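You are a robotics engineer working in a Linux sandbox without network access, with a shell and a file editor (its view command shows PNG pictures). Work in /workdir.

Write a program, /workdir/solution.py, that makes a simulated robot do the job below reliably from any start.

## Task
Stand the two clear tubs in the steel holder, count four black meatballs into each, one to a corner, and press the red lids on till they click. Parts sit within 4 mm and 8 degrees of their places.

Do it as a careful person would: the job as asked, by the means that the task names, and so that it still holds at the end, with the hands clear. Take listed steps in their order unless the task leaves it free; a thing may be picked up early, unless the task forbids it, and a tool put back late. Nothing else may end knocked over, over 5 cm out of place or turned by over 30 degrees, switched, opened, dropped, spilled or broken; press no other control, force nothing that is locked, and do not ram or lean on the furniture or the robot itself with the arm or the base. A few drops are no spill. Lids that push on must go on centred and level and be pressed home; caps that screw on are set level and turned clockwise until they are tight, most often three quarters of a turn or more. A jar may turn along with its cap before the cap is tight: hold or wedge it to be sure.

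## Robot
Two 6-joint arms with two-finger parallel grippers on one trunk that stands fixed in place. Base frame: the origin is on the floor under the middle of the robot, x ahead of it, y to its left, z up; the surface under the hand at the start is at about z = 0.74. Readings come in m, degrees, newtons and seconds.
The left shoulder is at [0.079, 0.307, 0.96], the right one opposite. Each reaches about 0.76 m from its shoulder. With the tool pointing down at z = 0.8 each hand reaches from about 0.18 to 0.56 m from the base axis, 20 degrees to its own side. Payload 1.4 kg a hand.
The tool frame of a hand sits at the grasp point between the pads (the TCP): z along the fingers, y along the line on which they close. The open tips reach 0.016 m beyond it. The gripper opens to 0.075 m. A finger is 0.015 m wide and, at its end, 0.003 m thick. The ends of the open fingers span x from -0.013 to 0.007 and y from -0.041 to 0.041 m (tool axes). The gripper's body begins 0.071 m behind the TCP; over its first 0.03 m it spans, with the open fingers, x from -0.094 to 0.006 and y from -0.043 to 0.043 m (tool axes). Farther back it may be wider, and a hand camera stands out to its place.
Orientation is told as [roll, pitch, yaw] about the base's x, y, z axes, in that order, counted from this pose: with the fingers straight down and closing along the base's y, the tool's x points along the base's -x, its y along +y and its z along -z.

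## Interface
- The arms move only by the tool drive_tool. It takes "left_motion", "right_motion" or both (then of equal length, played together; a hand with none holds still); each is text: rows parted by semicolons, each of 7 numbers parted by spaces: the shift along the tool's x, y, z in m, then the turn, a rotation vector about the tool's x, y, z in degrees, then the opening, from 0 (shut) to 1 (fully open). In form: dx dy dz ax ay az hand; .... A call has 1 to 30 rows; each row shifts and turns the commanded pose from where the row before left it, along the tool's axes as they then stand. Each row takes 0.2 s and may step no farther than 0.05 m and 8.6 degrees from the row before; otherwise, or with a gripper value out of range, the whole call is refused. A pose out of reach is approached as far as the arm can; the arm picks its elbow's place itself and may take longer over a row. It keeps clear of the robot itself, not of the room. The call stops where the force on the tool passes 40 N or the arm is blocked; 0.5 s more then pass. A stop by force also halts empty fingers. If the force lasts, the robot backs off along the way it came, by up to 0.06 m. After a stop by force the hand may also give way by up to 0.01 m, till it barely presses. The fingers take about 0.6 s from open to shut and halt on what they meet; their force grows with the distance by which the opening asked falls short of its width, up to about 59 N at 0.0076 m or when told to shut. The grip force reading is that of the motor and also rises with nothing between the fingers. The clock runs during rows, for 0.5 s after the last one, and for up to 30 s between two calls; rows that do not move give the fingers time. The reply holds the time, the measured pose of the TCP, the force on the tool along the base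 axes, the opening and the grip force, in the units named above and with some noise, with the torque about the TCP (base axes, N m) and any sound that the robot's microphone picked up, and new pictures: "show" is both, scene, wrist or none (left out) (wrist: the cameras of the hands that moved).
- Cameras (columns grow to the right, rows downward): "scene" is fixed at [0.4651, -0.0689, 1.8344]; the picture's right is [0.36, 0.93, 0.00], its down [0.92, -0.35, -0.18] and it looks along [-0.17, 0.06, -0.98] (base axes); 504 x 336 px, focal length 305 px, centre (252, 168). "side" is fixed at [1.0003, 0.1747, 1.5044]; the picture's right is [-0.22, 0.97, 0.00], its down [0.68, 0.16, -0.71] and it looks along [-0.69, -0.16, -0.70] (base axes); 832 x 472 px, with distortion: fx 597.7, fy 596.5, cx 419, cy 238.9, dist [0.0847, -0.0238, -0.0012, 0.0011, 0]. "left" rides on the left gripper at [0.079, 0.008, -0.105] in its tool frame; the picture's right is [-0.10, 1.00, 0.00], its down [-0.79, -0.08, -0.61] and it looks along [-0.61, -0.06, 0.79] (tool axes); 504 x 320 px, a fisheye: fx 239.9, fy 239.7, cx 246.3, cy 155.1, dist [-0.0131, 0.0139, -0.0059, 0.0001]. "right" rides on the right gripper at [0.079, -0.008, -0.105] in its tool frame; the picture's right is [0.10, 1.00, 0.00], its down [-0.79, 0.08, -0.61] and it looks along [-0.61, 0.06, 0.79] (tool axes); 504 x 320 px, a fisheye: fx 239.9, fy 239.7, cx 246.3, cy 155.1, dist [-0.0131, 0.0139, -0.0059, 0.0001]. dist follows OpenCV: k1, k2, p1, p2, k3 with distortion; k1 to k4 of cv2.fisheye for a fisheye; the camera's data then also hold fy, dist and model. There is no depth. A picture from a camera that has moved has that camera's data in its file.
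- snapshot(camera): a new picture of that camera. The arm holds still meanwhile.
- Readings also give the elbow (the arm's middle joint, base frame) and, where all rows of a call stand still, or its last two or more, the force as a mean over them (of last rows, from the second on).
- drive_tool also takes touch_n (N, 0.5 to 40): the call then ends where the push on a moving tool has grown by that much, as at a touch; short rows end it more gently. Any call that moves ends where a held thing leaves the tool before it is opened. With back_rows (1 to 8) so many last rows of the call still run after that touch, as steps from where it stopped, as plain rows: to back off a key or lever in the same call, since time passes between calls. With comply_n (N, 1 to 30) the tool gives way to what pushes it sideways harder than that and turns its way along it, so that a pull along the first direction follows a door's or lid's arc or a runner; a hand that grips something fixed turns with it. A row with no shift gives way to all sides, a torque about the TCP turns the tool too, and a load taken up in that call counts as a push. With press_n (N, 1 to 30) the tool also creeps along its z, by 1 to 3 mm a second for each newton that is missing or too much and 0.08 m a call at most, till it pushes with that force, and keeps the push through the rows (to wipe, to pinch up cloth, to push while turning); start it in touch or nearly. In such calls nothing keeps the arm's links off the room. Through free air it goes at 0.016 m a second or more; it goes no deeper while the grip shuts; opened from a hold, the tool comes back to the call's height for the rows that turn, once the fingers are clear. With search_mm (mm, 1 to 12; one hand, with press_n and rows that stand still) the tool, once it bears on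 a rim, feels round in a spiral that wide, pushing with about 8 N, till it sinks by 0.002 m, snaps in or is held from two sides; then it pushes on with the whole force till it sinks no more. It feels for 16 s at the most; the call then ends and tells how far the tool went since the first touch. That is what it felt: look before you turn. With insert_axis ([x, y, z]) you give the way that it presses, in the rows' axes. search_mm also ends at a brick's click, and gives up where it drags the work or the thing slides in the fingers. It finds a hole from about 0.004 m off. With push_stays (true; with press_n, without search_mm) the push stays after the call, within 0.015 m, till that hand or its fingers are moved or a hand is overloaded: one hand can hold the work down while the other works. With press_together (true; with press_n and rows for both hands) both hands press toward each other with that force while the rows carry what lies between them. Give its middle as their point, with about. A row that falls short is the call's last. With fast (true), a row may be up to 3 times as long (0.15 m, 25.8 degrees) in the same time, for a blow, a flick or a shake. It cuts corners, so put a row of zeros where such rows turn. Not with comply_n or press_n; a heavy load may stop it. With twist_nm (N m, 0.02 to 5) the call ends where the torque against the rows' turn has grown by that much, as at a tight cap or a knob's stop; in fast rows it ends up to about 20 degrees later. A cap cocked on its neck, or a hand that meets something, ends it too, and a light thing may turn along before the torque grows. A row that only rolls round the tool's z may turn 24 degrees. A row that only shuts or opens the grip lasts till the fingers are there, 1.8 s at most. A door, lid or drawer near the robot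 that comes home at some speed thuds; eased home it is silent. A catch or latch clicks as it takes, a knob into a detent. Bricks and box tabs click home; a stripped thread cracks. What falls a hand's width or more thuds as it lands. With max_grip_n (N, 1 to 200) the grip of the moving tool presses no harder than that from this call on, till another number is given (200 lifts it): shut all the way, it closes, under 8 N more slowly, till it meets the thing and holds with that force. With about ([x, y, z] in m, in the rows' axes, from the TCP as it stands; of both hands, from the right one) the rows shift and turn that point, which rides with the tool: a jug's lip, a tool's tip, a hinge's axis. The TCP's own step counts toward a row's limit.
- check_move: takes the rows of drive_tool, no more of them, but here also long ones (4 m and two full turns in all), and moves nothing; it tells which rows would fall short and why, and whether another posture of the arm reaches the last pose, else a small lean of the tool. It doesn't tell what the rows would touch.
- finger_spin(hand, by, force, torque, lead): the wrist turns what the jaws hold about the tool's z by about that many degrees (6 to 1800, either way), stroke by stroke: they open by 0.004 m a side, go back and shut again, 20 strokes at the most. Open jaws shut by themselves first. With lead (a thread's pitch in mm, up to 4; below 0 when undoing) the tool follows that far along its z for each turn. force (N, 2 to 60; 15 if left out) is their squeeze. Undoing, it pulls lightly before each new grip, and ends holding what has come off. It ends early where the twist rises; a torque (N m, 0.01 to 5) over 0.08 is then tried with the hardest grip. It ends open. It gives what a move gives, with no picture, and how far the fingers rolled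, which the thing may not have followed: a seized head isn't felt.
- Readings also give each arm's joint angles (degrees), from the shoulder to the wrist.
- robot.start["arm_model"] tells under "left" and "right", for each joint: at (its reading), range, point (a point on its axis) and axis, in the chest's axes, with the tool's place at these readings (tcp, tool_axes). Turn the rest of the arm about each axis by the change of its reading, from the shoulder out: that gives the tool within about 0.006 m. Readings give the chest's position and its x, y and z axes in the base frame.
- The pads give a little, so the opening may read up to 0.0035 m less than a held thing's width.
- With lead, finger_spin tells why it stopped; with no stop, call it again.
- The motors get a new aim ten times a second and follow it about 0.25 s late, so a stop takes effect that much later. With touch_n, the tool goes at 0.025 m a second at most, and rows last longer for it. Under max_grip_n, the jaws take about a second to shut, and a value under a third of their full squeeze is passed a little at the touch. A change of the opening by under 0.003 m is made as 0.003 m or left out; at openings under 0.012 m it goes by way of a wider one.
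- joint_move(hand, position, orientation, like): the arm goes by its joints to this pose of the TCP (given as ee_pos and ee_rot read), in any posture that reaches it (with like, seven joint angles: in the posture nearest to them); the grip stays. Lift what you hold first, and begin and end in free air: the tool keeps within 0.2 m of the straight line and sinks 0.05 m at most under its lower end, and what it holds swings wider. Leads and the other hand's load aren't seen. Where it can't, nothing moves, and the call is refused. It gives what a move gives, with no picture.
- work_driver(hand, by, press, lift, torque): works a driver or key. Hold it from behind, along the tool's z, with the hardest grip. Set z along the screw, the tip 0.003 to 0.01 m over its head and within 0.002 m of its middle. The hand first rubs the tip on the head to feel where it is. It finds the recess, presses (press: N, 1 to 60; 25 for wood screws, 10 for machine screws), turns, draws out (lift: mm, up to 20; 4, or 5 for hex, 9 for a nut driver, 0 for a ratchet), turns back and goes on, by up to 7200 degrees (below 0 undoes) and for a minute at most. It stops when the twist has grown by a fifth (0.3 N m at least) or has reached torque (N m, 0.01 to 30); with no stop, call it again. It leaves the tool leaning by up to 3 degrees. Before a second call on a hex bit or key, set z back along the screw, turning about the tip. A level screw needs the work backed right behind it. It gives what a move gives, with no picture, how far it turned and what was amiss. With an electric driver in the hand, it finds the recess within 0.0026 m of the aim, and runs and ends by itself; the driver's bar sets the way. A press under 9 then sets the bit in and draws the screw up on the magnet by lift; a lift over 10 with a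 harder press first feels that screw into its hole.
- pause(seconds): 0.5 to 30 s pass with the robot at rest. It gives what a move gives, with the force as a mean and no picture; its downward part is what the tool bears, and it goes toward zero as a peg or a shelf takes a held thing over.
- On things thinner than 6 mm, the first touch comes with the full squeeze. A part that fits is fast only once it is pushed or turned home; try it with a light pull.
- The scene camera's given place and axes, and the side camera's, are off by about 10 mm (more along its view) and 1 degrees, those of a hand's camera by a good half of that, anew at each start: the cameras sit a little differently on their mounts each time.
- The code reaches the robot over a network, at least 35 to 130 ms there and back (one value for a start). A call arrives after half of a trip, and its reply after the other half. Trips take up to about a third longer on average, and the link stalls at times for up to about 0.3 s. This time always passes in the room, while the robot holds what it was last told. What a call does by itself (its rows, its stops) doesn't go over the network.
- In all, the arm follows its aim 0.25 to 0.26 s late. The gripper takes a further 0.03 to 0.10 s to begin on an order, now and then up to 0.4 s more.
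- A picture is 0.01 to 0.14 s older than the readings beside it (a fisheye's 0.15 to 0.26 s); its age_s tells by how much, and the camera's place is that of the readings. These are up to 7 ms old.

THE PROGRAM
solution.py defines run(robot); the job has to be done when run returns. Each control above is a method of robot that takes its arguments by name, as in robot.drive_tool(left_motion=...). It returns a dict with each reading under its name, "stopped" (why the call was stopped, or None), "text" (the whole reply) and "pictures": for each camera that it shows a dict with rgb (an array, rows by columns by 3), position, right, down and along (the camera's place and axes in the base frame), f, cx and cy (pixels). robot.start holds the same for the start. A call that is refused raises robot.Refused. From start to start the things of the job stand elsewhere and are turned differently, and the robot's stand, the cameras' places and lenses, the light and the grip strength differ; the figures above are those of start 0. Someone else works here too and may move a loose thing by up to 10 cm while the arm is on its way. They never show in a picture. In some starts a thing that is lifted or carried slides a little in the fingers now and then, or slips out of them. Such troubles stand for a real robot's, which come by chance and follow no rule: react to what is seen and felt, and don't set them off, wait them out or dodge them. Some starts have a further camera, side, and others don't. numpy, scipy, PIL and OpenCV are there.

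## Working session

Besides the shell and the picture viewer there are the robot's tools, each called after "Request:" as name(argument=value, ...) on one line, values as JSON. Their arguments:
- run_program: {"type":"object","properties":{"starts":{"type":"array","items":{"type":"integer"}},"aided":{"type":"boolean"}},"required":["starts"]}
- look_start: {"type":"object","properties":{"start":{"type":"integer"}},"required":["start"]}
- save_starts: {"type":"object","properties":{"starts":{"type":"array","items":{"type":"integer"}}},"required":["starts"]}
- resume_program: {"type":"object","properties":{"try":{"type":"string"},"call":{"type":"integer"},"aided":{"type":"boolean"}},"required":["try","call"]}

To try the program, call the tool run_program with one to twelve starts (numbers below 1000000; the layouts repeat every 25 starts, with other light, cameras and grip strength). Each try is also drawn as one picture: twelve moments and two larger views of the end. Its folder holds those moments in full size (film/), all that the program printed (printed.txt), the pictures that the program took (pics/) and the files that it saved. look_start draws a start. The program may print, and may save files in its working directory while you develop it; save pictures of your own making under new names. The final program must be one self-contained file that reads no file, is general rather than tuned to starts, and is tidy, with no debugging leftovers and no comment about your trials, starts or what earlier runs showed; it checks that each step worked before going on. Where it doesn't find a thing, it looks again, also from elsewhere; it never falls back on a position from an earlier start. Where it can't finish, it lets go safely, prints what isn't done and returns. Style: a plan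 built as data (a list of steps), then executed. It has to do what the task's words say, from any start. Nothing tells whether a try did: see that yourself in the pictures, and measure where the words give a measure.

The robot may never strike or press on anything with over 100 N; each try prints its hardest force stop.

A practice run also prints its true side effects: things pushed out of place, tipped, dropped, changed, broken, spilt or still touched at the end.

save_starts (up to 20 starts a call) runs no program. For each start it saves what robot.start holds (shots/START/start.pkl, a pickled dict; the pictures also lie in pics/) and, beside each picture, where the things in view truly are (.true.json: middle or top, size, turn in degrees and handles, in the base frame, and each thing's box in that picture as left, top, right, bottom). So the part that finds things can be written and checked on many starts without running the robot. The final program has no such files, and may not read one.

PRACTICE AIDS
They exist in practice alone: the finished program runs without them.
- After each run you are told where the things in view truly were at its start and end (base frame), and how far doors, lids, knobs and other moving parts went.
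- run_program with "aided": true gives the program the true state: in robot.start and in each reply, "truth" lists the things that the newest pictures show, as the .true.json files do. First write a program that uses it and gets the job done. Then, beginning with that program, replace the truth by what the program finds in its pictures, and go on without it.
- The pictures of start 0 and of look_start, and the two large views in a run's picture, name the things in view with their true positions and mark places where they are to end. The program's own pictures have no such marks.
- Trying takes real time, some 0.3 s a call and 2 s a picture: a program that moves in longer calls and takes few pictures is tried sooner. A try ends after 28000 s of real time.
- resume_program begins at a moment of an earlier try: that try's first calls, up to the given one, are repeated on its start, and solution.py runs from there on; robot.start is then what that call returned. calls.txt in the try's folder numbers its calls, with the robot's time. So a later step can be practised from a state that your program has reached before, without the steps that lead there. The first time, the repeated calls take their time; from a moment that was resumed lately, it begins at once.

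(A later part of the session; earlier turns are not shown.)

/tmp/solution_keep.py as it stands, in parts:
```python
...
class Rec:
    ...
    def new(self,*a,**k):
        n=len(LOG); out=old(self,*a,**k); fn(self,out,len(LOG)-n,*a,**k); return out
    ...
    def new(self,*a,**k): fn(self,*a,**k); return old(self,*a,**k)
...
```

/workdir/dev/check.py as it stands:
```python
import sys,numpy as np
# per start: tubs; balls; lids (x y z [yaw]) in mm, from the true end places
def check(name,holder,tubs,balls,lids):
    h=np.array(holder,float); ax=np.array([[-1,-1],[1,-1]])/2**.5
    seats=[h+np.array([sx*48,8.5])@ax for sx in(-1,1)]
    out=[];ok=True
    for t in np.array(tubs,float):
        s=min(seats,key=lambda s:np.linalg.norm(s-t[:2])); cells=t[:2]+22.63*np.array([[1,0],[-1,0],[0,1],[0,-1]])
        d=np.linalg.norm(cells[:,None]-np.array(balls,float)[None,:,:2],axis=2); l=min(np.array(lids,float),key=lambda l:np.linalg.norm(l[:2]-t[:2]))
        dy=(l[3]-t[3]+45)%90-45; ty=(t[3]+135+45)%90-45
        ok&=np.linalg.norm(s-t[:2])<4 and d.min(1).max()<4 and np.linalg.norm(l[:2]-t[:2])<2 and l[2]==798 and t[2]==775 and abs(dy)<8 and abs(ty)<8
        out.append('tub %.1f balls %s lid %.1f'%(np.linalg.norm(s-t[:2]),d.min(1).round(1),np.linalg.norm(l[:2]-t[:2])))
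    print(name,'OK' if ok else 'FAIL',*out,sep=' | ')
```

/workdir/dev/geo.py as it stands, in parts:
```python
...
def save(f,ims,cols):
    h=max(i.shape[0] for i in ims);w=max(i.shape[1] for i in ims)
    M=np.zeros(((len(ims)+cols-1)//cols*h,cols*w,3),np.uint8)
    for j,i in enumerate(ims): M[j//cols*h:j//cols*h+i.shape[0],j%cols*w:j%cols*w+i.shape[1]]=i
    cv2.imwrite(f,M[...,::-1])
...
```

View /workdir/runs/029_start5013/film.png

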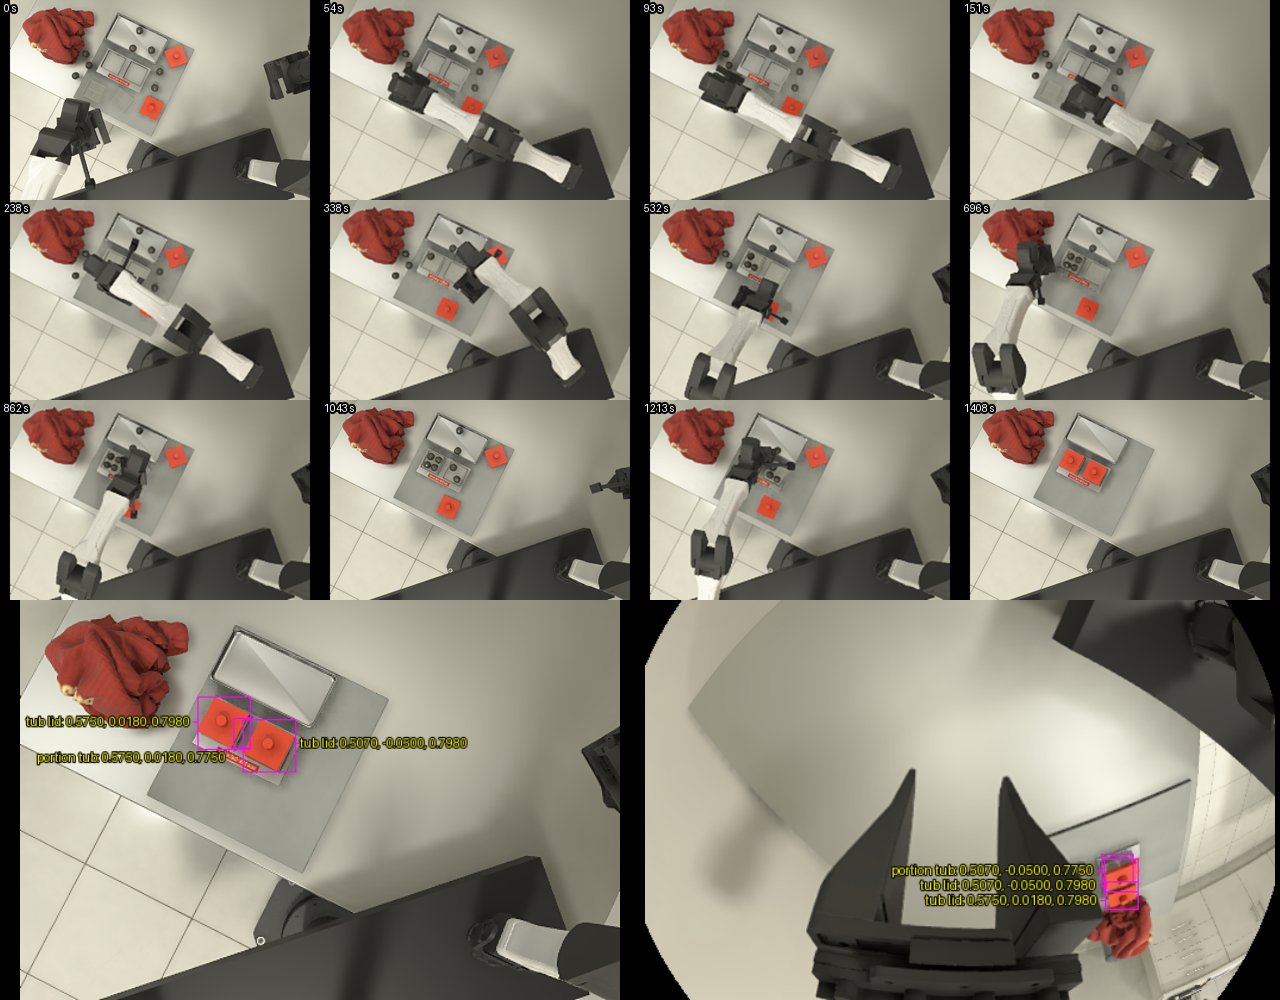

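Request:
run_program(starts=[61026,61028,61030,61032,61034,61037,61039,61041,61043,61044,61045,61046])

```text
start 61026: the program ran to its end; ended at 746 s after 267 calls; force stops 0; side effects: none; picture: runs/030_start61026/film.png
truly, at the start (base frame, m): portion tub middle [0.425, 0.148, 0.766], turned 129.0 degrees; boiled meatball middle [0.558, -0.053, 0.764], turned -100.0 degrees; boiled meatball middle [0.68, -0.108, 0.753], turned -132.0 degrees; boiled meatball middle [0.495, -0.134, 0.764], turned -96.0 degrees; boiled meatball middle [0.459, -0.169, 0.764], turned -42.0 degrees; portion tub middle [0.308, 0.004, 0.767], turned -135.0 degrees; boiled meatball middle [0.619, -0.179, 0.753], turned -147.0 degrees; boiled meatball middle [0.394, -0.264, 0.763], turned 3.0 degrees; boiled meatball middle [0.528, -0.168, 0.764], turned -167.0 degrees; boiled meatball middle [0.494, -0.201, 0.764], turned -33.0 degrees; tub lid middle [0.257, -0.104, 0.762], turned -135.0 degrees; tub lid middle [0.349, -0.196, 0.762], turned -135.0 degrees; grey work board middle [0.407, -0.081, 0.753], turned -135.0 degrees; tub holder middle [0.429, -0.047, 0.759], turned -135.0 degrees; red t-shirt middle [0.632, 0.148, 0.784], its own corners (two of the hem, then the upper outer ends) [[0.572, 0.076, 0.743], [0.626, 0.169, 0.742], [0.667, 0.0, 0.752], [0.541, 0.141, 0.741]], the middle of its top edge [0.733, 0.203, 0.745], 12% lying open
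truly, at the end (base frame, m): portion tub middle [0.402, -0.087, 0.775], turned 135.0 degrees; boiled meatball middle [0.403, -0.11, 0.773], turned -133.0 degrees; boiled meatball middle [0.402, -0.064, 0.773], turned -119.0 degrees; boiled meatball middle [0.448, -0.02, 0.773], turned -79.0 degrees; boiled meatball middle [0.426, -0.086, 0.773], turned -42.0 degrees; portion tub middle [0.47, -0.019, 0.775], turned -135.0 degrees; boiled meatball middle [0.38, -0.086, 0.773], turned -115.0 degrees; boiled meatball middle [0.47, -0.042, 0.773], turned 31.0 degrees; boiled meatball middle [0.492, -0.02, 0.773], turned -138.0 degrees; boiled meatball middle [0.472, 0.002, 0.773], turned 11.0 degrees; tub lid middle [0.47, -0.019, 0.798], turned -135.0 degrees; tub lid middle [0.402, -0.087, 0.798], turned -135.0 degrees

start 61028: the program ran to its end; ended at 545 s after 194 calls; force stops 0; side effects: none; picture: runs/030_start61028/film.png
truly, at the start (base frame, m): portion tub middle [0.411, -0.043, 0.767], turned -124.0 degrees; boiled meatball middle [0.569, -0.208, 0.764], turned -20.0 degrees; boiled meatball middle [0.582, -0.088, 0.751], turned -64.0 degrees; boiled meatball middle [0.495, -0.276, 0.764], turned -97.0 degrees; boiled meatball middle [0.459, -0.311, 0.764], turned -42.0 degrees; portion tub middle [0.317, -0.109, 0.767], turned 47.0 degrees; boiled meatball middle [0.285, -0.315, 0.763], turned 41.0 degrees; boiled meatball middle [0.525, -0.044, 0.753], turned -37.0 degrees; boiled meatball middle [0.415, -0.425, 0.763], turned -49.0 degrees; boiled meatball middle [0.493, -0.343, 0.764], turned -33.0 degrees; tub lid middle [0.257, -0.245, 0.762], turned -135.0 degrees; tub lid middle [0.358, -0.35, 0.762], turned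 -129.0 degrees; tub holder middle [0.429, -0.189, 0.759], turned -135.0 degrees; grey work board middle [0.407, -0.223, 0.753], turned -135.0 degrees; red t-shirt middle [0.632, 0.006, 0.784], its own corners (two of the hem, then the upper outer ends) [[0.572, -0.066, 0.744], [0.626, 0.027, 0.742], [0.667, -0.142, 0.752], [0.541, 0.0, 0.741]], the middle of its top edge [0.733, 0.062, 0.745], 12% lying open
truly, at the end (base frame, m): portion tub middle [0.47, -0.161, 0.775], turned -135.0 degrees; boiled meatball middle [0.378, -0.231, 0.773], turned -22.0 degrees; boiled meatball middle [0.402, -0.25, 0.771], turned -79.0 degrees; boiled meatball middle [0.447, -0.161, 0.773], turned -80.0 degrees; boiled meatball middle [0.471, -0.181, 0.773], turned -24.0 degrees; portion tub middle [0.402, -0.229, 0.775], turned 45.0 degrees; boiled meatball middle [0.427, -0.23, 0.773], turned 60.0 degrees; boiled meatball middle [0.404, -0.206, 0.773], turned -52.0 degrees; boiled meatball middle [0.491, -0.162, 0.773], turned -22.0 degrees; boiled meatball middle [0.47, -0.14, 0.773], turned -2.0 degrees; tub lid middle [0.47, -0.161, 0.798], turned -135.0 degrees; tub lid middle [0.402, -0.229, 0.798], turned -135.0 degrees; grey work board middle [0.407, -0.223, 0.753], turned -135.0 degrees

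start 61030: the program ran to its end; ended at 547 s after 204 calls; force stops 0; side effects: none; picture: runs/030_start61030/film.png
truly, at the start (base frame, m): portion tub middle [0.394, 0.037, 0.767], turned -89.0 degrees; boiled meatball middle [0.534, 0.021, 0.751], turned 67.0 degrees; boiled meatball middle [0.531, -0.174, 0.764], turned 6.0 degrees; boiled meatball middle [0.477, -0.206, 0.764], turned 112.0 degrees; boiled meatball middle [0.417, -0.299, 0.763], turned -3.0 degrees; portion tub middle [0.308, -0.067, 0.767], turned -135.0 degrees; boiled meatball middle [0.599, -0.165, 0.764], turned 158.0 degrees; boiled meatball middle [0.563, -0.202, 0.764], turned 78.0 degrees; boiled meatball middle [0.686, -0.146, 0.753], turned -99.0 degrees; boiled meatball middle [0.384, -0.353, 0.763], turned 68.0 degrees; tub lid middle [0.257, -0.175, 0.762], turned -135.0 degrees; tub lid middle [0.349, -0.267, 0.762], turned -135.0 degrees; tub holder middle [0.429, -0.118, 0.759], turned -135.0 degrees; grey work board middle [0.407, -0.152, 0.753], turned -135.0 degrees; red t-shirt middle [0.632, 0.077, 0.784], its own corners (two of the hem, then the upper outer ends) [[0.572, 0.005, 0.743], [0.626, 0.098, 0.742], [0.667, -0.071, 0.752], [0.541, 0.071, 0.741]], the middle of its top edge [0.733, 0.133, 0.745], 12% lying open
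truly, at the end (base frame, m): portion tub middle [0.402, -0.158, 0.775], turned -135.0 degrees; boiled meatball middle [0.402, -0.135, 0.771], turned 52.0 degrees; boiled meatball middle [0.448, -0.092, 0.773], turned 20.0 degrees; boiled meatball middle [0.426, -0.157, 0.773], turned 126.0 degrees; boiled meatball middle [0.469, -0.113, 0.773], turned 25.0 degrees; portion tub middle [0.47, -0.09, 0.775], turned -135.0 degrees; boiled meatball middle [0.381, -0.158, 0.773], turned 173.0 degrees; boiled meatball middle [0.471, -0.07, 0.773], turned 94.0 degrees; boiled meatball middle [0.403, -0.18, 0.773], turned -115.0 degrees; boiled meatball middle [0.492, -0.092, 0.773], turned 100.0 degrees; tub lid middle [0.402, -0.158, 0.798], turned -135.0 degrees; tub lid middle [0.47, -0.09, 0.798], turned -135.0 degrees; grey work board middle [0.407, -0.152, 0.753], turned -135.0 degrees

start 61032: the program ran to its end; ended at 604 s after 221 calls; force stops 0; side effects: none; picture: runs/030_start61032/film.png
truly, at the start (base frame, m): portion tub middle [0.367, 0.102, 0.767], turned 59.0 degrees; boiled meatball middle [0.49, -0.005, 0.763], turned 49.0 degrees; boiled meatball middle [0.44, -0.176, 0.764], turned 72.0 degrees; boiled meatball middle [0.401, -0.261, 0.763], turned -118.0 degrees; boiled meatball middle [0.356, -0.307, 0.763], turned -78.0 degrees; portion tub middle [0.251, -0.011, 0.767], turned -99.0 degrees; boiled meatball middle [0.636, -0.142, 0.753], turned 94.0 degrees; boiled meatball middle [0.528, -0.166, 0.764], turned 78.0 degrees; boiled meatball middle [0.439, -0.295, 0.763], turned 117.0 degrees; boiled meatball middle [0.458, -0.237, 0.764], turned -33.0 degrees; tub lid middle [0.221, -0.139, 0.762],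 turned -135.0 degrees; tub lid middle [0.276, -0.244, 0.762], turned -26.0 degrees; tub holder middle [0.394, -0.083, 0.759], turned -135.0 degrees; grey work board middle [0.371, -0.117, 0.753], turned -135.0 degrees; red t-shirt middle [0.597, 0.112, 0.784], its own corners (two of the hem, then the upper outer ends) [[0.536, 0.04, 0.743], [0.591, 0.133, 0.742], [0.631, -0.036, 0.752], [0.506, 0.106, 0.741]], the middle of its top edge [0.698, 0.168, 0.745], 12% lying open
truly, at the end (base frame, m): portion tub middle [0.435, -0.055, 0.775], turned 45.0 degrees; boiled meatball middle [0.369, -0.102, 0.773], turned 48.0 degrees; boiled meatball middle [0.434, -0.033, 0.773], turned 87.0 degrees; boiled meatball middle [0.39, -0.121, 0.773], turned -83.0 degrees; boiled meatball middle [0.435, -0.078, 0.773], turned -42.0 degrees; portion tub middle [0.367, -0.122, 0.775], turned -135.0 degrees; boiled meatball middle [0.368, -0.145, 0.773], turned 109.0 degrees; boiled meatball middle [0.414, -0.056, 0.773], turned 94.0 degrees; boiled meatball middle [0.344, -0.121, 0.773], turned 146.0 degrees; boiled meatball middle [0.456, -0.053, 0.773], turned -22.0 degrees; tub lid middle [0.435, -0.055, 0.798], turned -135.0 degrees; tub lid middle [0.367, -0.122, 0.798], turned -45.0 degrees
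stand tub 2 in the holder: the tub caught on the holder

start 61034: the program ran to its end; ended at 645 s after 227 calls; force stops 0; side effects: none; picture: runs/030_start61034/film.png
truly, at the start (base frame, m): portion tub middle [0.385, 0.081, 0.767], turned -135.0 degrees; boiled meatball middle [0.42, 0.188, 0.753], turned -50.0 degrees; boiled meatball middle [0.579, 0.038, 0.753], turned -82.0 degrees; boiled meatball middle [0.446, 0.115, 0.763], turned 32.0 degrees; boiled meatball middle [0.396, -0.293, 0.763], turned 70.0 degrees; portion tub middle [0.334, 0.011, 0.767], turned 142.0 degrees; boiled meatball middle [0.599, -0.094, 0.764], turned 158.0 degrees; boiled meatball middle [0.318, -0.139, 0.763], turned -66.0 degrees; boiled meatball middle [0.518, -0.092, 0.764], turned 144.0 degrees; boiled meatball middle [0.494, -0.201, 0.764], turned -33.0 degrees; tub lid middle [0.257, -0.104, 0.762], turned -135.0 degrees; tub lid middle [0.377, -0.206, 0.762], turned 127.0 degrees; grey work board middle [0.407, -0.081, 0.753], turned -135.0 degrees; tub holder middle [0.429, -0.047, 0.759], turned -135.0 degrees; red t-shirt middle [0.632, 0.148, 0.784], its own corners (two of the hem, then the upper outer ends) [[0.572, 0.076, 0.743], [0.626, 0.169, 0.742], [0.667, 0.0, 0.752], [0.541, 0.141, 0.741]], the middle of its top edge [0.733, 0.203, 0.745], 12% lying open
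truly, at the end (base frame, m): portion tub middle [0.402, -0.087, 0.775], turned -135.0 degrees; boiled meatball middle [0.403, -0.063, 0.773], turned -81.0 degrees; boiled meatball middle [0.403, -0.112, 0.773], turned -124.0 degrees; boiled meatball middle [0.425, -0.087, 0.773], turned 12.0 degrees; boiled meatball middle [0.47, 0.002, 0.773], turned 100.0 degrees; portion tub middle [0.47, -0.019, 0.775], turned 135.0 degrees; boiled meatball middle [0.381, -0.085, 0.773], turned 173.0 degrees; boiled meatball middle [0.448, -0.02, 0.773], turned -65.0 degrees; boiled meatball middle [0.471, -0.041, 0.773], turned 144.0 degrees; boiled meatball middle [0.492, -0.02, 0.773], turned -77.0 degrees; tub lid middle [0.47, -0.019, 0.798], turned -135.0 degrees; tub lid middle [0.402, -0.087, 0.798], turned 135.0 degrees

start 61037: the program ran to its end; ended at 587 s after 214 calls; force stops 0; side effects: none; picture: runs/030_start61037/film.png
truly, at the start (base frame, m): portion tub middle [0.344, 0.082, 0.767], turned -143.0 degrees; boiled meatball middle [0.549, -0.028, 0.753], turned -116.0 degrees; boiled meatball middle [0.496, -0.138, 0.764], turned 6.0 degrees; boiled meatball middle [0.639, -0.096, 0.751], turned 55.0 degrees; boiled meatball middle [0.424, -0.205, 0.764], turned -42.0 degrees; portion tub middle [0.272, -0.032, 0.767], turned -135.0 degrees; boiled meatball middle [0.476, 0.017, 0.763], turned -41.0 degrees; boiled meatball middle [0.551, -0.168, 0.764], turned 129.0 degrees; boiled meatball middle [0.372, -0.274, 0.763], turned -36.0 degrees; boiled meatball middle [0.458, -0.237, 0.764], turned -33.0 degrees; tub lid middle [0.221, -0.139, 0.762], turned -135.0 degrees; tub lid middle [0.286, -0.24, 0.762], turned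 120.0 degrees; grey work board middle [0.371, -0.117, 0.753], turned -135.0 degrees; tub holder middle [0.394, -0.083, 0.759], turned -135.0 degrees; red t-shirt middle [0.597, 0.112, 0.784], its own corners (two of the hem, then the upper outer ends) [[0.536, 0.04, 0.743], [0.591, 0.133, 0.742], [0.631, -0.036, 0.752], [0.506, 0.106, 0.741]], the middle of its top edge [0.698, 0.168, 0.745], 12% lying open
truly, at the end (base frame, m): portion tub middle [0.435, -0.055, 0.775], turned -135.0 degrees; boiled meatball middle [0.343, -0.12, 0.773], turned -115.0 degrees; boiled meatball middle [0.413, -0.056, 0.773], turned 22.0 degrees; boiled meatball middle [0.366, -0.146, 0.771], turned 70.0 degrees; boiled meatball middle [0.435, -0.077, 0.773], turned -27.0 degrees; portion tub middle [0.367, -0.123, 0.775], turned -135.0 degrees; boiled meatball middle [0.389, -0.123, 0.773], turned -57.0 degrees; boiled meatball middle [0.366, -0.1, 0.773], turned 142.0 degrees; boiled meatball middle [0.434, -0.033, 0.773], turned -4.0 degrees; boiled meatball middle [0.457, -0.057, 0.773], turned -43.0 degrees; tub lid middle [0.367, -0.123, 0.798], turned -135.0 degrees; tub lid middle [0.435, -0.055, 0.798], turned 135.0 degrees

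start 61039: the program ran to its end; ended at 587 s after 215 calls; force stops 0; side effects: none; picture: runs/030_start61039/film.png
truly, at the start (base frame, m): portion tub middle [0.409, -0.033, 0.767], turned -73.0 degrees; boiled meatball middle [0.59, -0.217, 0.764], turned -10.0 degrees; boiled meatball middle [0.58, -0.103, 0.751], turned 87.0 degrees; boiled meatball middle [0.613, -0.344, 0.753], turned -136.0 degrees; boiled meatball middle [0.459, -0.311, 0.764], turned -42.0 degrees; portion tub middle [0.286, -0.117, 0.767], turned 60.0 degrees; boiled meatball middle [0.642, -0.284, 0.753], turned 37.0 degrees; boiled meatball middle [0.514, -0.258, 0.764], turned -56.0 degrees; boiled meatball middle [0.41, -0.388, 0.763], turned -14.0 degrees; boiled meatball middle [0.494, -0.343, 0.764], turned -33.0 degrees; tub lid middle [0.257, -0.245, 0.762], turned -135.0 degrees; tub lid middle [0.349, -0.337, 0.762], turned -135.0 degrees; grey work board middle [0.407, -0.223, 0.753], turned -135.0 degrees; tub holder middle [0.429, -0.189, 0.759], turned -135.0 degrees; red t-shirt middle [0.632, 0.007, 0.784], its own corners (two of the hem, then the upper outer ends) [[0.572, -0.066, 0.743], [0.626, 0.027, 0.742], [0.667, -0.142, 0.752], [0.541, 0.0, 0.741]], the middle of its top edge [0.733, 0.062, 0.745], 12% lying open
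truly, at the end (base frame, m): portion tub middle [0.47, -0.161, 0.775], turned -135.0 degrees; boiled meatball middle [0.426, -0.23, 0.773], turned 7.0 degrees; boiled meatball middle [0.402, -0.208, 0.771], turned 84.0 degrees; boiled meatball middle [0.38, -0.23, 0.773], turned -122.0 degrees; boiled meatball middle [0.469, -0.183, 0.773], turned -28.0 degrees; portion tub middle [0.402, -0.229, 0.775], turned 45.0 degrees; boiled meatball middle [0.401, -0.251, 0.773], turned 52.0 degrees; boiled meatball middle [0.447, -0.16, 0.773], turned -38.0 degrees; boiled meatball middle [0.47, -0.14, 0.773], turned 17.0 degrees; boiled meatball middle [0.492, -0.161, 0.773], turned -19.0 degrees; tub lid middle [0.402, -0.229, 0.798], turned -135.0 degrees; tub lid middle [0.47, -0.161, 0.798], turned -134.0 degrees; grey work board middle [0.407, -0.223, 0.753], turned -135.0 degrees; tub holder middle [0.429, -0.189, 0.759], turned -135.0 degrees
stand tub 1 in the holder: the tub is not where it was seen
stand tub 1 in the holder: the tub is not where it was seen

start 61041: the program ran to its end; ended at 691 s after 250 calls; force stops 0; side effects: none; picture: runs/030_start61041/film.png
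truly, at the start (base frame, m): portion tub middle [0.418, 0.102, 0.767], turned 137.0 degrees; boiled meatball middle [0.569, -0.066, 0.764], turned -20.0 degrees; boiled meatball middle [0.502, 0.092, 0.753], turned 5.0 degrees; boiled meatball middle [0.336, 0.073, 0.763], turned -113.0 degrees; boiled meatball middle [0.434, -0.289, 0.763], turned 164.0 degrees; portion tub middle [0.308, 0.003, 0.767], turned -135.0 degrees; boiled meatball middle [0.595, -0.119, 0.764], turned -76.0 degrees; boiled meatball middle [0.388, -0.257, 0.763], turned -97.0 degrees; boiled meatball middle [0.528, -0.168, 0.764], turned -167.0 degrees; boiled meatball middle [0.494, -0.201, 0.764], turned -33.0 degrees; tub lid middle [0.257, -0.104, 0.762], turned -135.0 degrees; tub lid middle [0.349, -0.196, 0.762], turned -135.0 degrees; grey work board middle [0.407, -0.081, 0.753], turned -135.0 degrees; tub holder middle [0.429, -0.047, 0.759], turned -135.0 degrees; red t-shirt middle [0.632, 0.148, 0.784], its own corners (two of the hem, then the upper outer ends) [[0.572, 0.076, 0.743], [0.626, 0.169, 0.742], [0.667, 0.0, 0.752], [0.541, 0.141, 0.741]], the middle of its top edge [0.733, 0.203, 0.745], 12% lying open
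truly, at the end (base frame, m): portion tub middle [0.401, -0.086, 0.775], turned 135.0 degrees; boiled meatball middle [0.376, -0.086, 0.773], turned -9.0 degrees; boiled meatball middle [0.4, -0.063, 0.773], turned -25.0 degrees; boiled meatball middle [0.492, -0.021, 0.773], turned -114.0 degrees; boiled meatball middle [0.47, -0.042, 0.773], turned -167.0 degrees; portion tub middle [0.47, -0.019, 0.775], turned -135.0 degrees; boiled meatball middle [0.401, -0.109, 0.773], turned -176.0 degrees; boiled meatball middle [0.425, -0.085, 0.773], turned -76.0 degrees; boiled meatball middle [0.449, -0.02, 0.773], turned -154.0 degrees; boiled meatball middle [0.47, 0.003, 0.773], turned 145.0 degrees; tub lid middle [0.47, -0.019, 0.798], turned -45.0 degrees; tub lid middle [0.401, -0.086, 0.798], turned -135.0 degrees
see that 2 balls sit in the corners of tub 2: a ball lies off its place

start 61043: the program ran to its end; ended at 541 s after 201 calls; force stops 0; side effects: none; picture: runs/030_start61043/film.png
truly, at the start (base frame, m): portion tub middle [0.421, -0.025, 0.767], turned -135.0 degrees; boiled meatball middle [0.58, -0.064, 0.752], turned 141.0 degrees; boiled meatball middle [0.567, -0.209, 0.764], turned 6.0 degrees; boiled meatball middle [0.489, 0.002, 0.763], turned -163.0 degrees; boiled meatball middle [0.494, -0.276, 0.764], turned -42.0 degrees; portion tub middle [0.343, -0.103, 0.767], turned -135.0 degrees; boiled meatball middle [0.552, -0.007, 0.753], turned -79.0 degrees; boiled meatball middle [0.598, -0.237, 0.764], turned 78.0 degrees; boiled meatball middle [0.564, -0.274, 0.764], turned -167.0 degrees; boiled meatball middle [0.452, -0.386, 0.763], turned 76.0 degrees; tub lid middle [0.292, -0.21,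 0.762], turned -135.0 degrees; tub lid middle [0.384, -0.318, 0.762], turned 55.0 degrees; grey work board middle [0.442, -0.187, 0.753], turned -135.0 degrees; tub holder middle [0.465, -0.154, 0.759], turned -135.0 degrees; red t-shirt middle [0.668, 0.042, 0.784], its own corners (two of the hem, then the upper outer ends) [[0.607, -0.03, 0.743], [0.662, 0.063, 0.742], [0.702, -0.106, 0.752], [0.577, 0.035, 0.741]], the middle of its top edge [0.769, 0.097, 0.745], 12% lying open
truly, at the end (base frame, m): portion tub middle [0.505, -0.125, 0.775], turned -135.0 degrees; boiled meatball middle [0.435, -0.172, 0.772], turned 140.0 degrees; boiled meatball middle [0.458, -0.195, 0.773], turned 3.0 degrees; boiled meatball middle [0.506, -0.104, 0.773], turned -164.0 degrees; boiled meatball middle [0.528, -0.126, 0.773], turned -88.0 degrees; portion tub middle [0.437, -0.194, 0.775], turned -135.0 degrees; boiled meatball middle [0.436, -0.216, 0.773], turned -95.0 degrees; boiled meatball middle [0.415, -0.194, 0.773], turned 92.0 degrees; boiled meatball middle [0.505, -0.146, 0.773], turned -152.0 degrees; boiled meatball middle [0.485, -0.126, 0.773], turned 107.0 degrees; tub lid middle [0.505, -0.125, 0.798], turned -134.0 degrees; tub lid middle [0.437, -0.194, 0.798], turned 45.0 degrees

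start 61044: the program ran to its end; ended at 788 s after 282 calls; force stops 0; side effects: none; picture: runs/030_start61044/film.png
truly, at the start (base frame, m): portion tub middle [0.402, 0.107, 0.767], turned -137.0 degrees; boiled meatball middle [0.527, -0.08, 0.764], turned -128.0 degrees; boiled meatball middle [0.5, 0.095, 0.753], turned -25.0 degrees; boiled meatball middle [0.495, -0.134, 0.764], turned -97.0 degrees; boiled meatball middle [0.459, -0.17, 0.764], turned -42.0 degrees; portion tub middle [0.308, 0.003, 0.767], turned -135.0 degrees; boiled meatball middle [0.599, -0.094, 0.764], turned 158.0 degrees; boiled meatball middle [0.563, -0.131, 0.764], turned 78.0 degrees; boiled meatball middle [0.421, -0.252, 0.763], turned 150.0 degrees; boiled meatball middle [0.562, 0.058, 0.753], turned -46.0 degrees; tub lid middle [0.27, -0.108, 0.762], turned 136.0 degrees; tub lid middle [0.349, -0.196, 0.762], turned -135.0 degrees; grey work board middle [0.407, -0.081, 0.753], turned -135.0 degrees; tub holder middle [0.429, -0.047, 0.759], turned -135.0 degrees; red t-shirt middle [0.632, 0.148, 0.784], its own corners (two of the hem, then the upper outer ends) [[0.572, 0.076, 0.743], [0.626, 0.169, 0.742], [0.667, 0.0, 0.752], [0.541, 0.141, 0.741]], the middle of its top edge [0.733, 0.203, 0.745], 12% lying open
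truly, at the end (base frame, m): portion tub middle [0.402, -0.087, 0.775], turned -135.0 degrees; boiled meatball middle [0.403, -0.111, 0.773], turned -135.0 degrees; boiled meatball middle [0.378, -0.088, 0.773], turned -53.0 degrees; boiled meatball middle [0.449, -0.019, 0.773], turned -81.0 degrees; boiled meatball middle [0.469, -0.044, 0.773], turned -26.0 degrees; portion tub middle [0.47, -0.019, 0.775], turned -135.0 degrees; boiled meatball middle [0.427, -0.085, 0.773], turned -179.0 degrees; boiled meatball middle [0.47, 0.005, 0.773], turned 96.0 degrees; boiled meatball middle [0.494, -0.019, 0.773], turned -4.0 degrees; boiled meatball middle [0.402, -0.062, 0.773], turned -53.0 degrees; tub lid middle [0.402, -0.087, 0.798], turned 135.0 degrees; tub lid middle [0.47, -0.019, 0.798], turned -134.0 degrees
see that 4 balls sit in the corners of tub 1: a ball lies off its place
see that 4 balls sit in the corners of tub 1: a ball lies off its place
see that 2 balls sit in the corners of tub 2: a ball lies off its place
see that 2 balls sit in the corners of tub 2: a ball lies off its place

start 61045: the program ran to its end; ended at 621 s after 229 calls; force stops 0; side effects: none; picture: runs/030_start61045/film.png
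truly, at the start (base frame, m): portion tub middle [0.421, -0.025, 0.767], turned -135.0 degrees; boiled meatball middle [0.595, -0.045, 0.751], turned -163.0 degrees; boiled meatball middle [0.567, -0.209, 0.764], turned 6.0 degrees; boiled meatball middle [0.53, -0.24, 0.764], turned -97.0 degrees; boiled meatball middle [0.433, -0.379, 0.763], turned 11.0 degrees; portion tub middle [0.325, -0.1, 0.767], turned -150.0 degrees; boiled meatball middle [0.703, -0.173, 0.752], turned 138.0 degrees; boiled meatball middle [0.598, -0.237, 0.764], turned 78.0 degrees; boiled meatball middle [0.564, -0.274, 0.764], turned -167.0 degrees; boiled meatball middle [0.514, 0.038, 0.753], turned -65.0 degrees; tub lid middle [0.292, -0.21, 0.762], turned -135.0 degrees; tub lid middle [0.348, -0.286, 0.762], turned -121.0 degrees; grey work board middle [0.442, -0.187, 0.753], turned -135.0 degrees; tub holder middle [0.465, -0.154, 0.759], turned -135.0 degrees; red t-shirt middle [0.668, 0.042, 0.784], its own corners (two of the hem, then the upper outer ends) [[0.607, -0.03, 0.743], [0.662, 0.063, 0.742], [0.702, -0.106, 0.752], [0.577, 0.035, 0.741]], the middle of its top edge [0.769, 0.097, 0.745], 12% lying open
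truly, at the end (base frame, m): portion tub middle [0.506, -0.125, 0.775], turned -135.0 degrees; boiled meatball middle [0.439, -0.172, 0.771], turned 179.0 degrees; boiled meatball middle [0.505, -0.149, 0.773], turned 5.0 degrees; boiled meatball middle [0.48, -0.124, 0.773], turned -91.0 degrees; boiled meatball middle [0.528, -0.125, 0.773], turned -24.0 degrees; portion tub middle [0.437, -0.193, 0.775], turned -135.0 degrees; boiled meatball middle [0.438, -0.215, 0.772], turned 155.0 degrees; boiled meatball middle [0.46, -0.193, 0.773], turned 68.0 degrees; boiled meatball middle [0.506, -0.104, 0.773], turned -151.0 degrees; boiled meatball middle [0.416, -0.195, 0.773], turned -79.0 degrees; tub lid middle [0.506, -0.125, 0.798], turned -134.0 degrees; tub lid middle [0.437, -0.193, 0.798], turned -134.0 degrees

start 61046: the program ran to its end; ended at 627 s after 229 calls; force stops 0; side effects: none; picture: runs/030_start61046/film.png
truly, at the start (base frame, m): portion tub middle [0.416, 0.105, 0.767], turned -143.0 degrees; boiled meatball middle [0.604, -0.101, 0.764], turned -20.0 degrees; boiled meatball middle [0.543, -0.143, 0.764], turned 21.0 degrees; boiled meatball middle [0.425, 0.004, 0.763], turned -121.0 degrees; boiled meatball middle [0.494, -0.205, 0.764], turned -42.0 degrees; portion tub middle [0.343, -0.032, 0.767], turned -135.0 degrees; boiled meatball middle [0.495, 0.091, 0.753], turned -118.0 degrees; boiled meatball middle [0.438, -0.314, 0.763], turned 169.0 degrees; boiled meatball middle [0.692, -0.19, 0.751], turned 52.0 degrees; boiled meatball middle [0.529, -0.237, 0.764], turned -33.0 degrees; tub lid middle [0.292, -0.139, 0.762], turned -135.0 degrees; tub lid middle [0.364, -0.238, 0.762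], turned -126.0 degrees; tub holder middle [0.465, -0.083, 0.759], turned -135.0 degrees; grey work board middle [0.442, -0.117, 0.753], turned -135.0 degrees; red t-shirt middle [0.668, 0.113, 0.784], its own corners (two of the hem, then the upper outer ends) [[0.607, 0.04, 0.743], [0.662, 0.133, 0.742], [0.702, -0.035, 0.752], [0.577, 0.106, 0.741]], the middle of its top edge [0.769, 0.168, 0.745], 12% lying open
truly, at the end (base frame, m): portion tub middle [0.438, -0.122, 0.775], turned -135.0 degrees; boiled meatball middle [0.437, -0.101, 0.773], turned -5.0 degrees; boiled meatball middle [0.459, -0.122, 0.773], turned 21.0 degrees; boiled meatball middle [0.528, -0.055, 0.773], turned -153.0 degrees; boiled meatball middle [0.502, -0.078, 0.773], turned -7.0 degrees; portion tub middle [0.505, -0.054, 0.775], turned -45.0 degrees; boiled meatball middle [0.416, -0.123, 0.773], turned -134.0 degrees; boiled meatball middle [0.506, -0.029, 0.773], turned -169.0 degrees; boiled meatball middle [0.438, -0.144, 0.771], turned 68.0 degrees; boiled meatball middle [0.483, -0.055, 0.773], turned -2.0 degrees; tub lid middle [0.505, -0.054, 0.798], turned -134.0 degrees; tub lid middle [0.438, -0.122, 0.798], turned -134.0 degrees
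```

```bash
cd /workdir; cat > /tmp/c2.py <<'E'
import sys; sys.path.insert(0,'/workdir/dev')
from check import check
check(61026,(429,-47),[(402,-87,775,135),(470,-19,775,-135)],[(403,-110),(402,-64),(448,-20),(426,-86),(380,-86),(470,-42),(492,-20),(472,2)],[(470,-19,798,-135),(402,-87,798,-135)])
check(61028,(429,-189),[(470,-161,775,-135),(402,-229,775,45)],[(378,-231),(402,-250),(447,-161),(471,-181),(427,-230),(404,-206),(491,-162),(470,-140)],[(470,-161,798,-135),(402,-229,798,-135)])
check(61030,(429,-118),[(402,-158,775,-135),(470,-90,775,-135)],[(402,-135),(448,-92),(426,-157),(469,-113),(381,-158),(471,-70),(403,-180),(492,-92)],[(402,-158,798,-135),(470,-90,798,-135)])
check(61032,(394,-83),[(435,-55,775,45),(367,-122,775,-135)],[(369,-102),(434,-33),(390,-121),(435,-78),(368,-145),(414,-56),(344,-121),(456,-53)],[(435,-55,798,-135),(367,-122,798,-45)])
check(61034,(429,-47),[(402,-87,775,-135),(470,-19,775,135)],[(403,-63),(403,-112),(425,-87),(470,2),(381,-85),(448,-20),(471,-41),(492,-20)],[(470,-19,798,-135),(402,-87,798,135)])
check(61037,(394,-83),[(435,-55,775,-135),(367,-123,775,-135)],[(343,-120),(413,-56),(366,-146),(435,-77),(389,-123),(366,-100),(434,-33),(457,-57)],[(367,-123,798,-135),(435,-55,798,135)])
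check(61039,(429,-189),[(470,-161,775,-135),(402,-229,775,45)],[(426,-230),(402,-208),(380,-230),(469,-183),(401,-251),(447,-160),(470,-140),(492,-161)],[(402,-229,798,-135),(470,-161,798,-134)])
check(61041,(429,-47),[(401,-86,775,135),(470,-19,775,-135)],[(376,-86),(400,-63),(492,-21),(470,-42),(401,-109),(425,-85),(449,-20),(470,3)],[(470,-19,798,-45),(401,-86,798,-135)])
check(61043,(465,-154),[(505,-125,775,-135),(437,-194,775,-135)],[(435,-172),(458,-195),(506,-104),(528,-126),(436,-216),(415,-194),(505,-146),(485,-126)],[(505,-125,798,-134),(437,-194,798,45)])
check(61044,(429,-47),[(402,-87,775,-135),(470,-19,775,-135)],[(403,-111),(378,-88),(449,-19),(469,-44),(427,-85),(470,5),(494,-19),(402,-62)],[(402,-87,798,135),(470,-19,798,-134)])
check(61045,(465,-154),[(506,-125,775,-135),(437,-193,775,-135)],[(439,-172),(505,-149),(480,-124),(528,-125),(438,-215),(460,-193),(506,-104),(416,-195)],[(506,-125,798,-134),(437,-193,798,-134)])
check(61046,(465,-83),[(438,-122,775,-135),(505,-54,775,-45)],[(437,-101),(459,-122),(528,-55),(502,-78),(416,-123),(506,-29),(438,-144),(483,-55)],[(505,-54,798,-134),(438,-122,798,-134)])
E
python /tmp/c2.py; md5sum solution.py; for d in runs/029_* runs/030_*; do echo "$d $(grep -ci 'click' $d/calls.txt) $(grep -ci 'thud\|slip' $d/calls.txt $d/printed.txt | tr '\n' ' ')"; done | sed 's#runs/[0-9_a-z]*/##g'; head -12 runs/030_start61039/calls.txt | cut -c1-200
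python - <<'E'
import glob
from PIL import Image, ImageDraw
ds=sorted(glob.glob('/workdir/runs/029_*')+glob.glob('/workdir/runs/030_*')); W=Image.new('RGB',(6*300,4*200))
for k,d in enumerate(ds):
    im=Image.open(sorted(glob.glob(d+'/film/*.png'))[-1]).convert('RGB').resize((300,200)); ImageDraw.Draw(im).text((3,3),d.split('start')[-1],fill=(0,255,0)); W.paste(im,(k%6*300,k//6*200))
W.save('/tmp/ends.png')
E
```

```text
61026 | OK | tub 0.9 balls [1.7 1.2 0.4 1.1] lid 0.0 | tub 1.1 balls [1.2 1.2 2.6 0.4] lid 0.0
61028 | OK | tub 1.1 balls [1.9 0.4 1.6 2.8] lid 0.0 | tub 0.9 balls [2.6 2.4 2.  1.6] lid 0.0
61030 | OK | tub 0.9 balls [1.7 1.6 0.4 1.2] lid 0.0 | tub 1.1 balls [2.1 2.1 2.8 1.1] lid 0.0
61032 | OK | tub 1.1 balls [2.6 1.9 1.2 0.4] lid 0.0 | tub 1.3 balls [1.1 1.1 3.3 1.1] lid 0.0
61034 | OK | tub 0.9 balls [0.4 2.6 1.7 2.6] lid 0.0 | tub 1.1 balls [1.2 1.2 1.6 1.2] lid 0.0
61037 | OK | tub 1.1 balls [2.1 1.2 1.2 0.6] lid 0.0 | tub 0.9 balls [0.6 3.3 1.1 1.1] lid 0.0
61039 | OK | tub 1.1 balls [0.6 1.1 1.6 1.2] lid 0.0 | tub 0.9 balls [1.7 1.2 1.6 1.2] lid 0.0
61041 | OK | tub 1.0 balls [1.7 2.4 1.1 0.4] lid 0.0 | tub 1.1 balls [2.1 1.9 0.6 0.4] lid 0.0
61043 | OK | tub 1.1 balls [1.1 2.8 1.9 1.6] lid 0.0 | tub 0.1 balls [1.9 0.6 2.1 1.2] lid 0.0
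61044 | OK | tub 0.9 balls [3.1 1.7 2.4 1.7] lid 0.0 | tub 1.1 balls [1.4 1.6 1.4 2.6] lid 0.0
61045 | OK | tub 1.5 balls [0.6 3.5 1.6 1.7] lid 0.0 | tub 1.0 balls [0.4 2.6 2.6 1.2] lid 0.0
61046 | OK | tub 1.3 balls [1.6 1.2 1.9 0.6] lid 0.0 | tub 1.1 balls [1.1 1.2 2.6 3.3] lid 0.0
997bfff89028bc0b77c07fc1f5304ec0  solution.py
runs/029_start5000 0 calls.txt:0 printed.txt:0 
runs/029_start5002 0 calls.txt:0 printed.txt:0 
runs/029_start5004 0 calls.txt:0 printed.txt:0 
runs/029_start5006 0 calls.txt:0 printed.txt:0 
runs/029_start5008 0 calls.txt:0 printed.txt:0 
runs/029_start5010 0 calls.txt:0 printed.txt:0 
runs/029_start5011 0 calls.txt:0 printed.txt:0 
runs/029_start5013 0 calls.txt:0 printed.txt:0 
runs/029_start5015 0 calls.txt:0 printed.txt:0 
runs/029_start5017 0 calls.txt:0 printed.txt:0 
runs/029_start5022 0 calls.txt:0 printed.txt:0 
runs/029_start5023 0 calls.txt:0 printed.txt:0 
runs/030_start61026 0 calls.txt:0 printed.txt:0 
runs/030_start61028 0 calls.txt:0 printed.txt:0 
runs/030_start61030 0 calls.txt:0 printed.txt:0 
runs/030_start61032 0 calls.txt:0 printed.txt:0 
runs/030_start61034 0 calls.txt:0 printed.txt:0 
runs/030_start61037 0 calls.txt:0 printed.txt:0 
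runs/030_start61039 0 calls.txt:0 printed.txt:0 
runs/030_start61041 0 calls.txt:0 printed.txt:0 
runs/030_start61043 0 calls.txt:0 printed.txt:0 
runs/030_start61044 0 calls.txt:0 printed.txt:0 
runs/030_start61045 0 calls.txt:0 printed.txt:0 
runs/030_start61046 0 calls.txt:0 printed.txt:0 
1 1.0 s joint_move
2 3.8 s drive_tool
3 4.5 s joint_move
4 10.4 s drive_tool
5 10.4 s snapshot
6 10.8 s snapshot
7 11.4 s snapshot
8 11.6 s snapshot
9 27.6 s drive_tool
10 28.8 s drive_tool
11 30.1 s drive_tool
12 34.4 s drive_tool
```

View /tmp/ends.png

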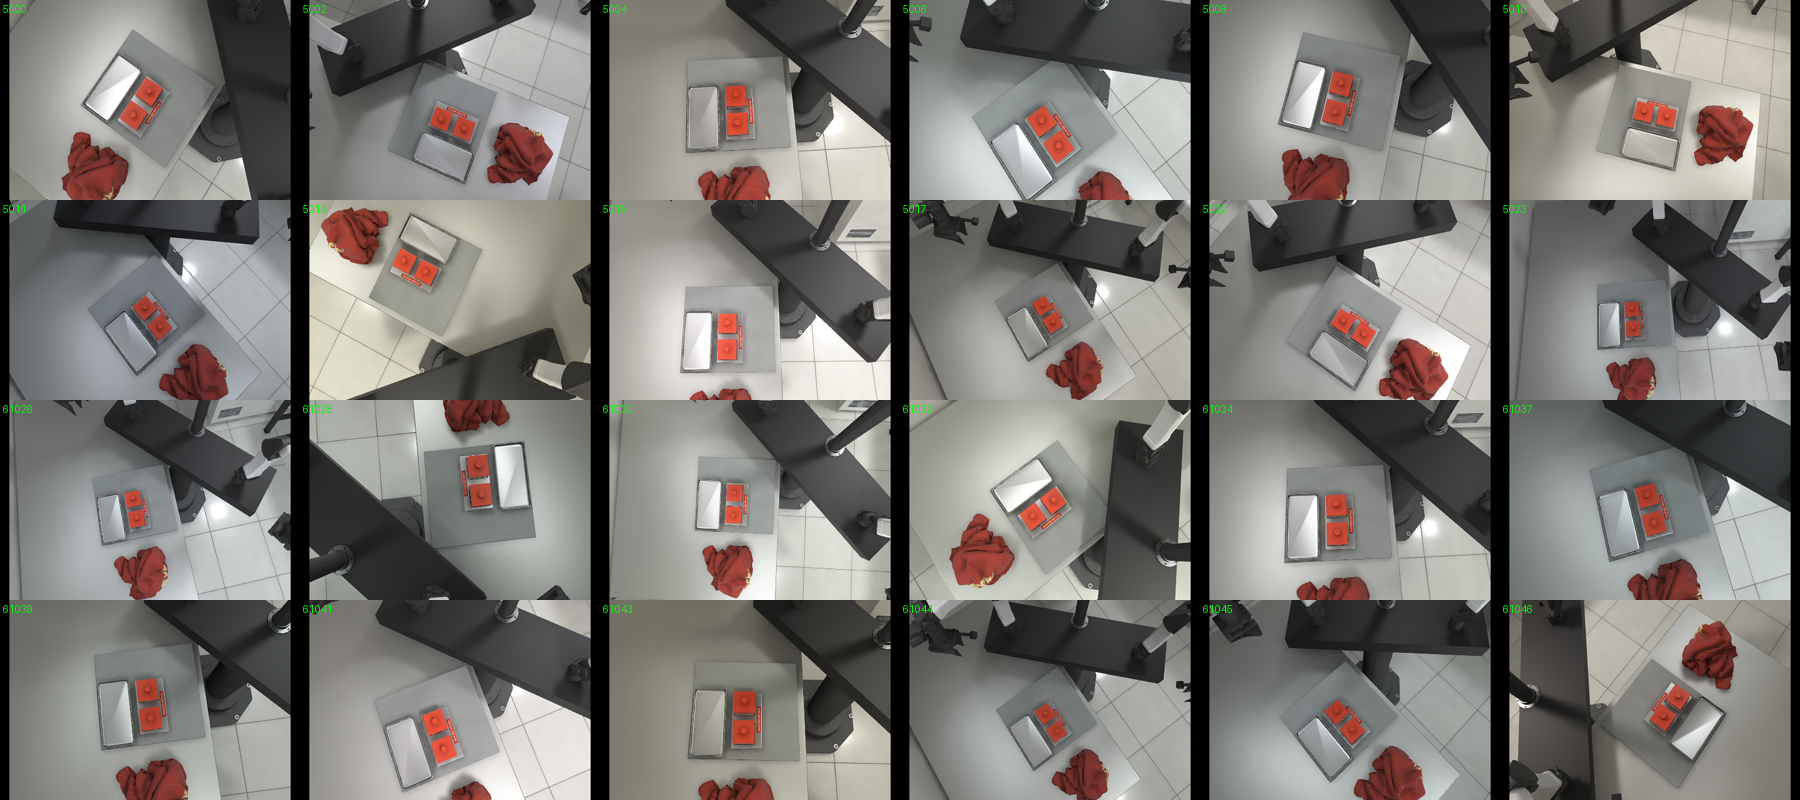

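```bash
cd /workdir; cmp solution.py runs/029_start5000/solution.py && cmp solution.py runs/030_start61046/solution.py && echo same; grep -n -i "truth\|pickle\|open(\|debug\|todo\|trial\|earlier run\|start [0-9]" solution.py; grep -n "print(" solution.py; grep -l "not done" runs/029_*/printed.txt runs/030_*/printed.txt; for f in runs/029_*/printed.txt runs/030_*/printed.txt; do [ -s $f ] && cut -d: -f2- $f | sort -u; done | sort | uniq -c; find runs/029_* runs/030_* -name printed.txt -size +0 | wc -l
```

```text
same
2226:            print(f"{step.text}: {setback}")
2240:                print(f"withdraw: {setback}")
2276:            print("not done:", step.text)
      7  a ball lies off its place
      1  the ball is not where it was seen
      1  the fingers do not get down round the tub
      2  the right hand does not get to its place
      3  the tub caught on the holder
      1  the tub is not where it was seen
12
```

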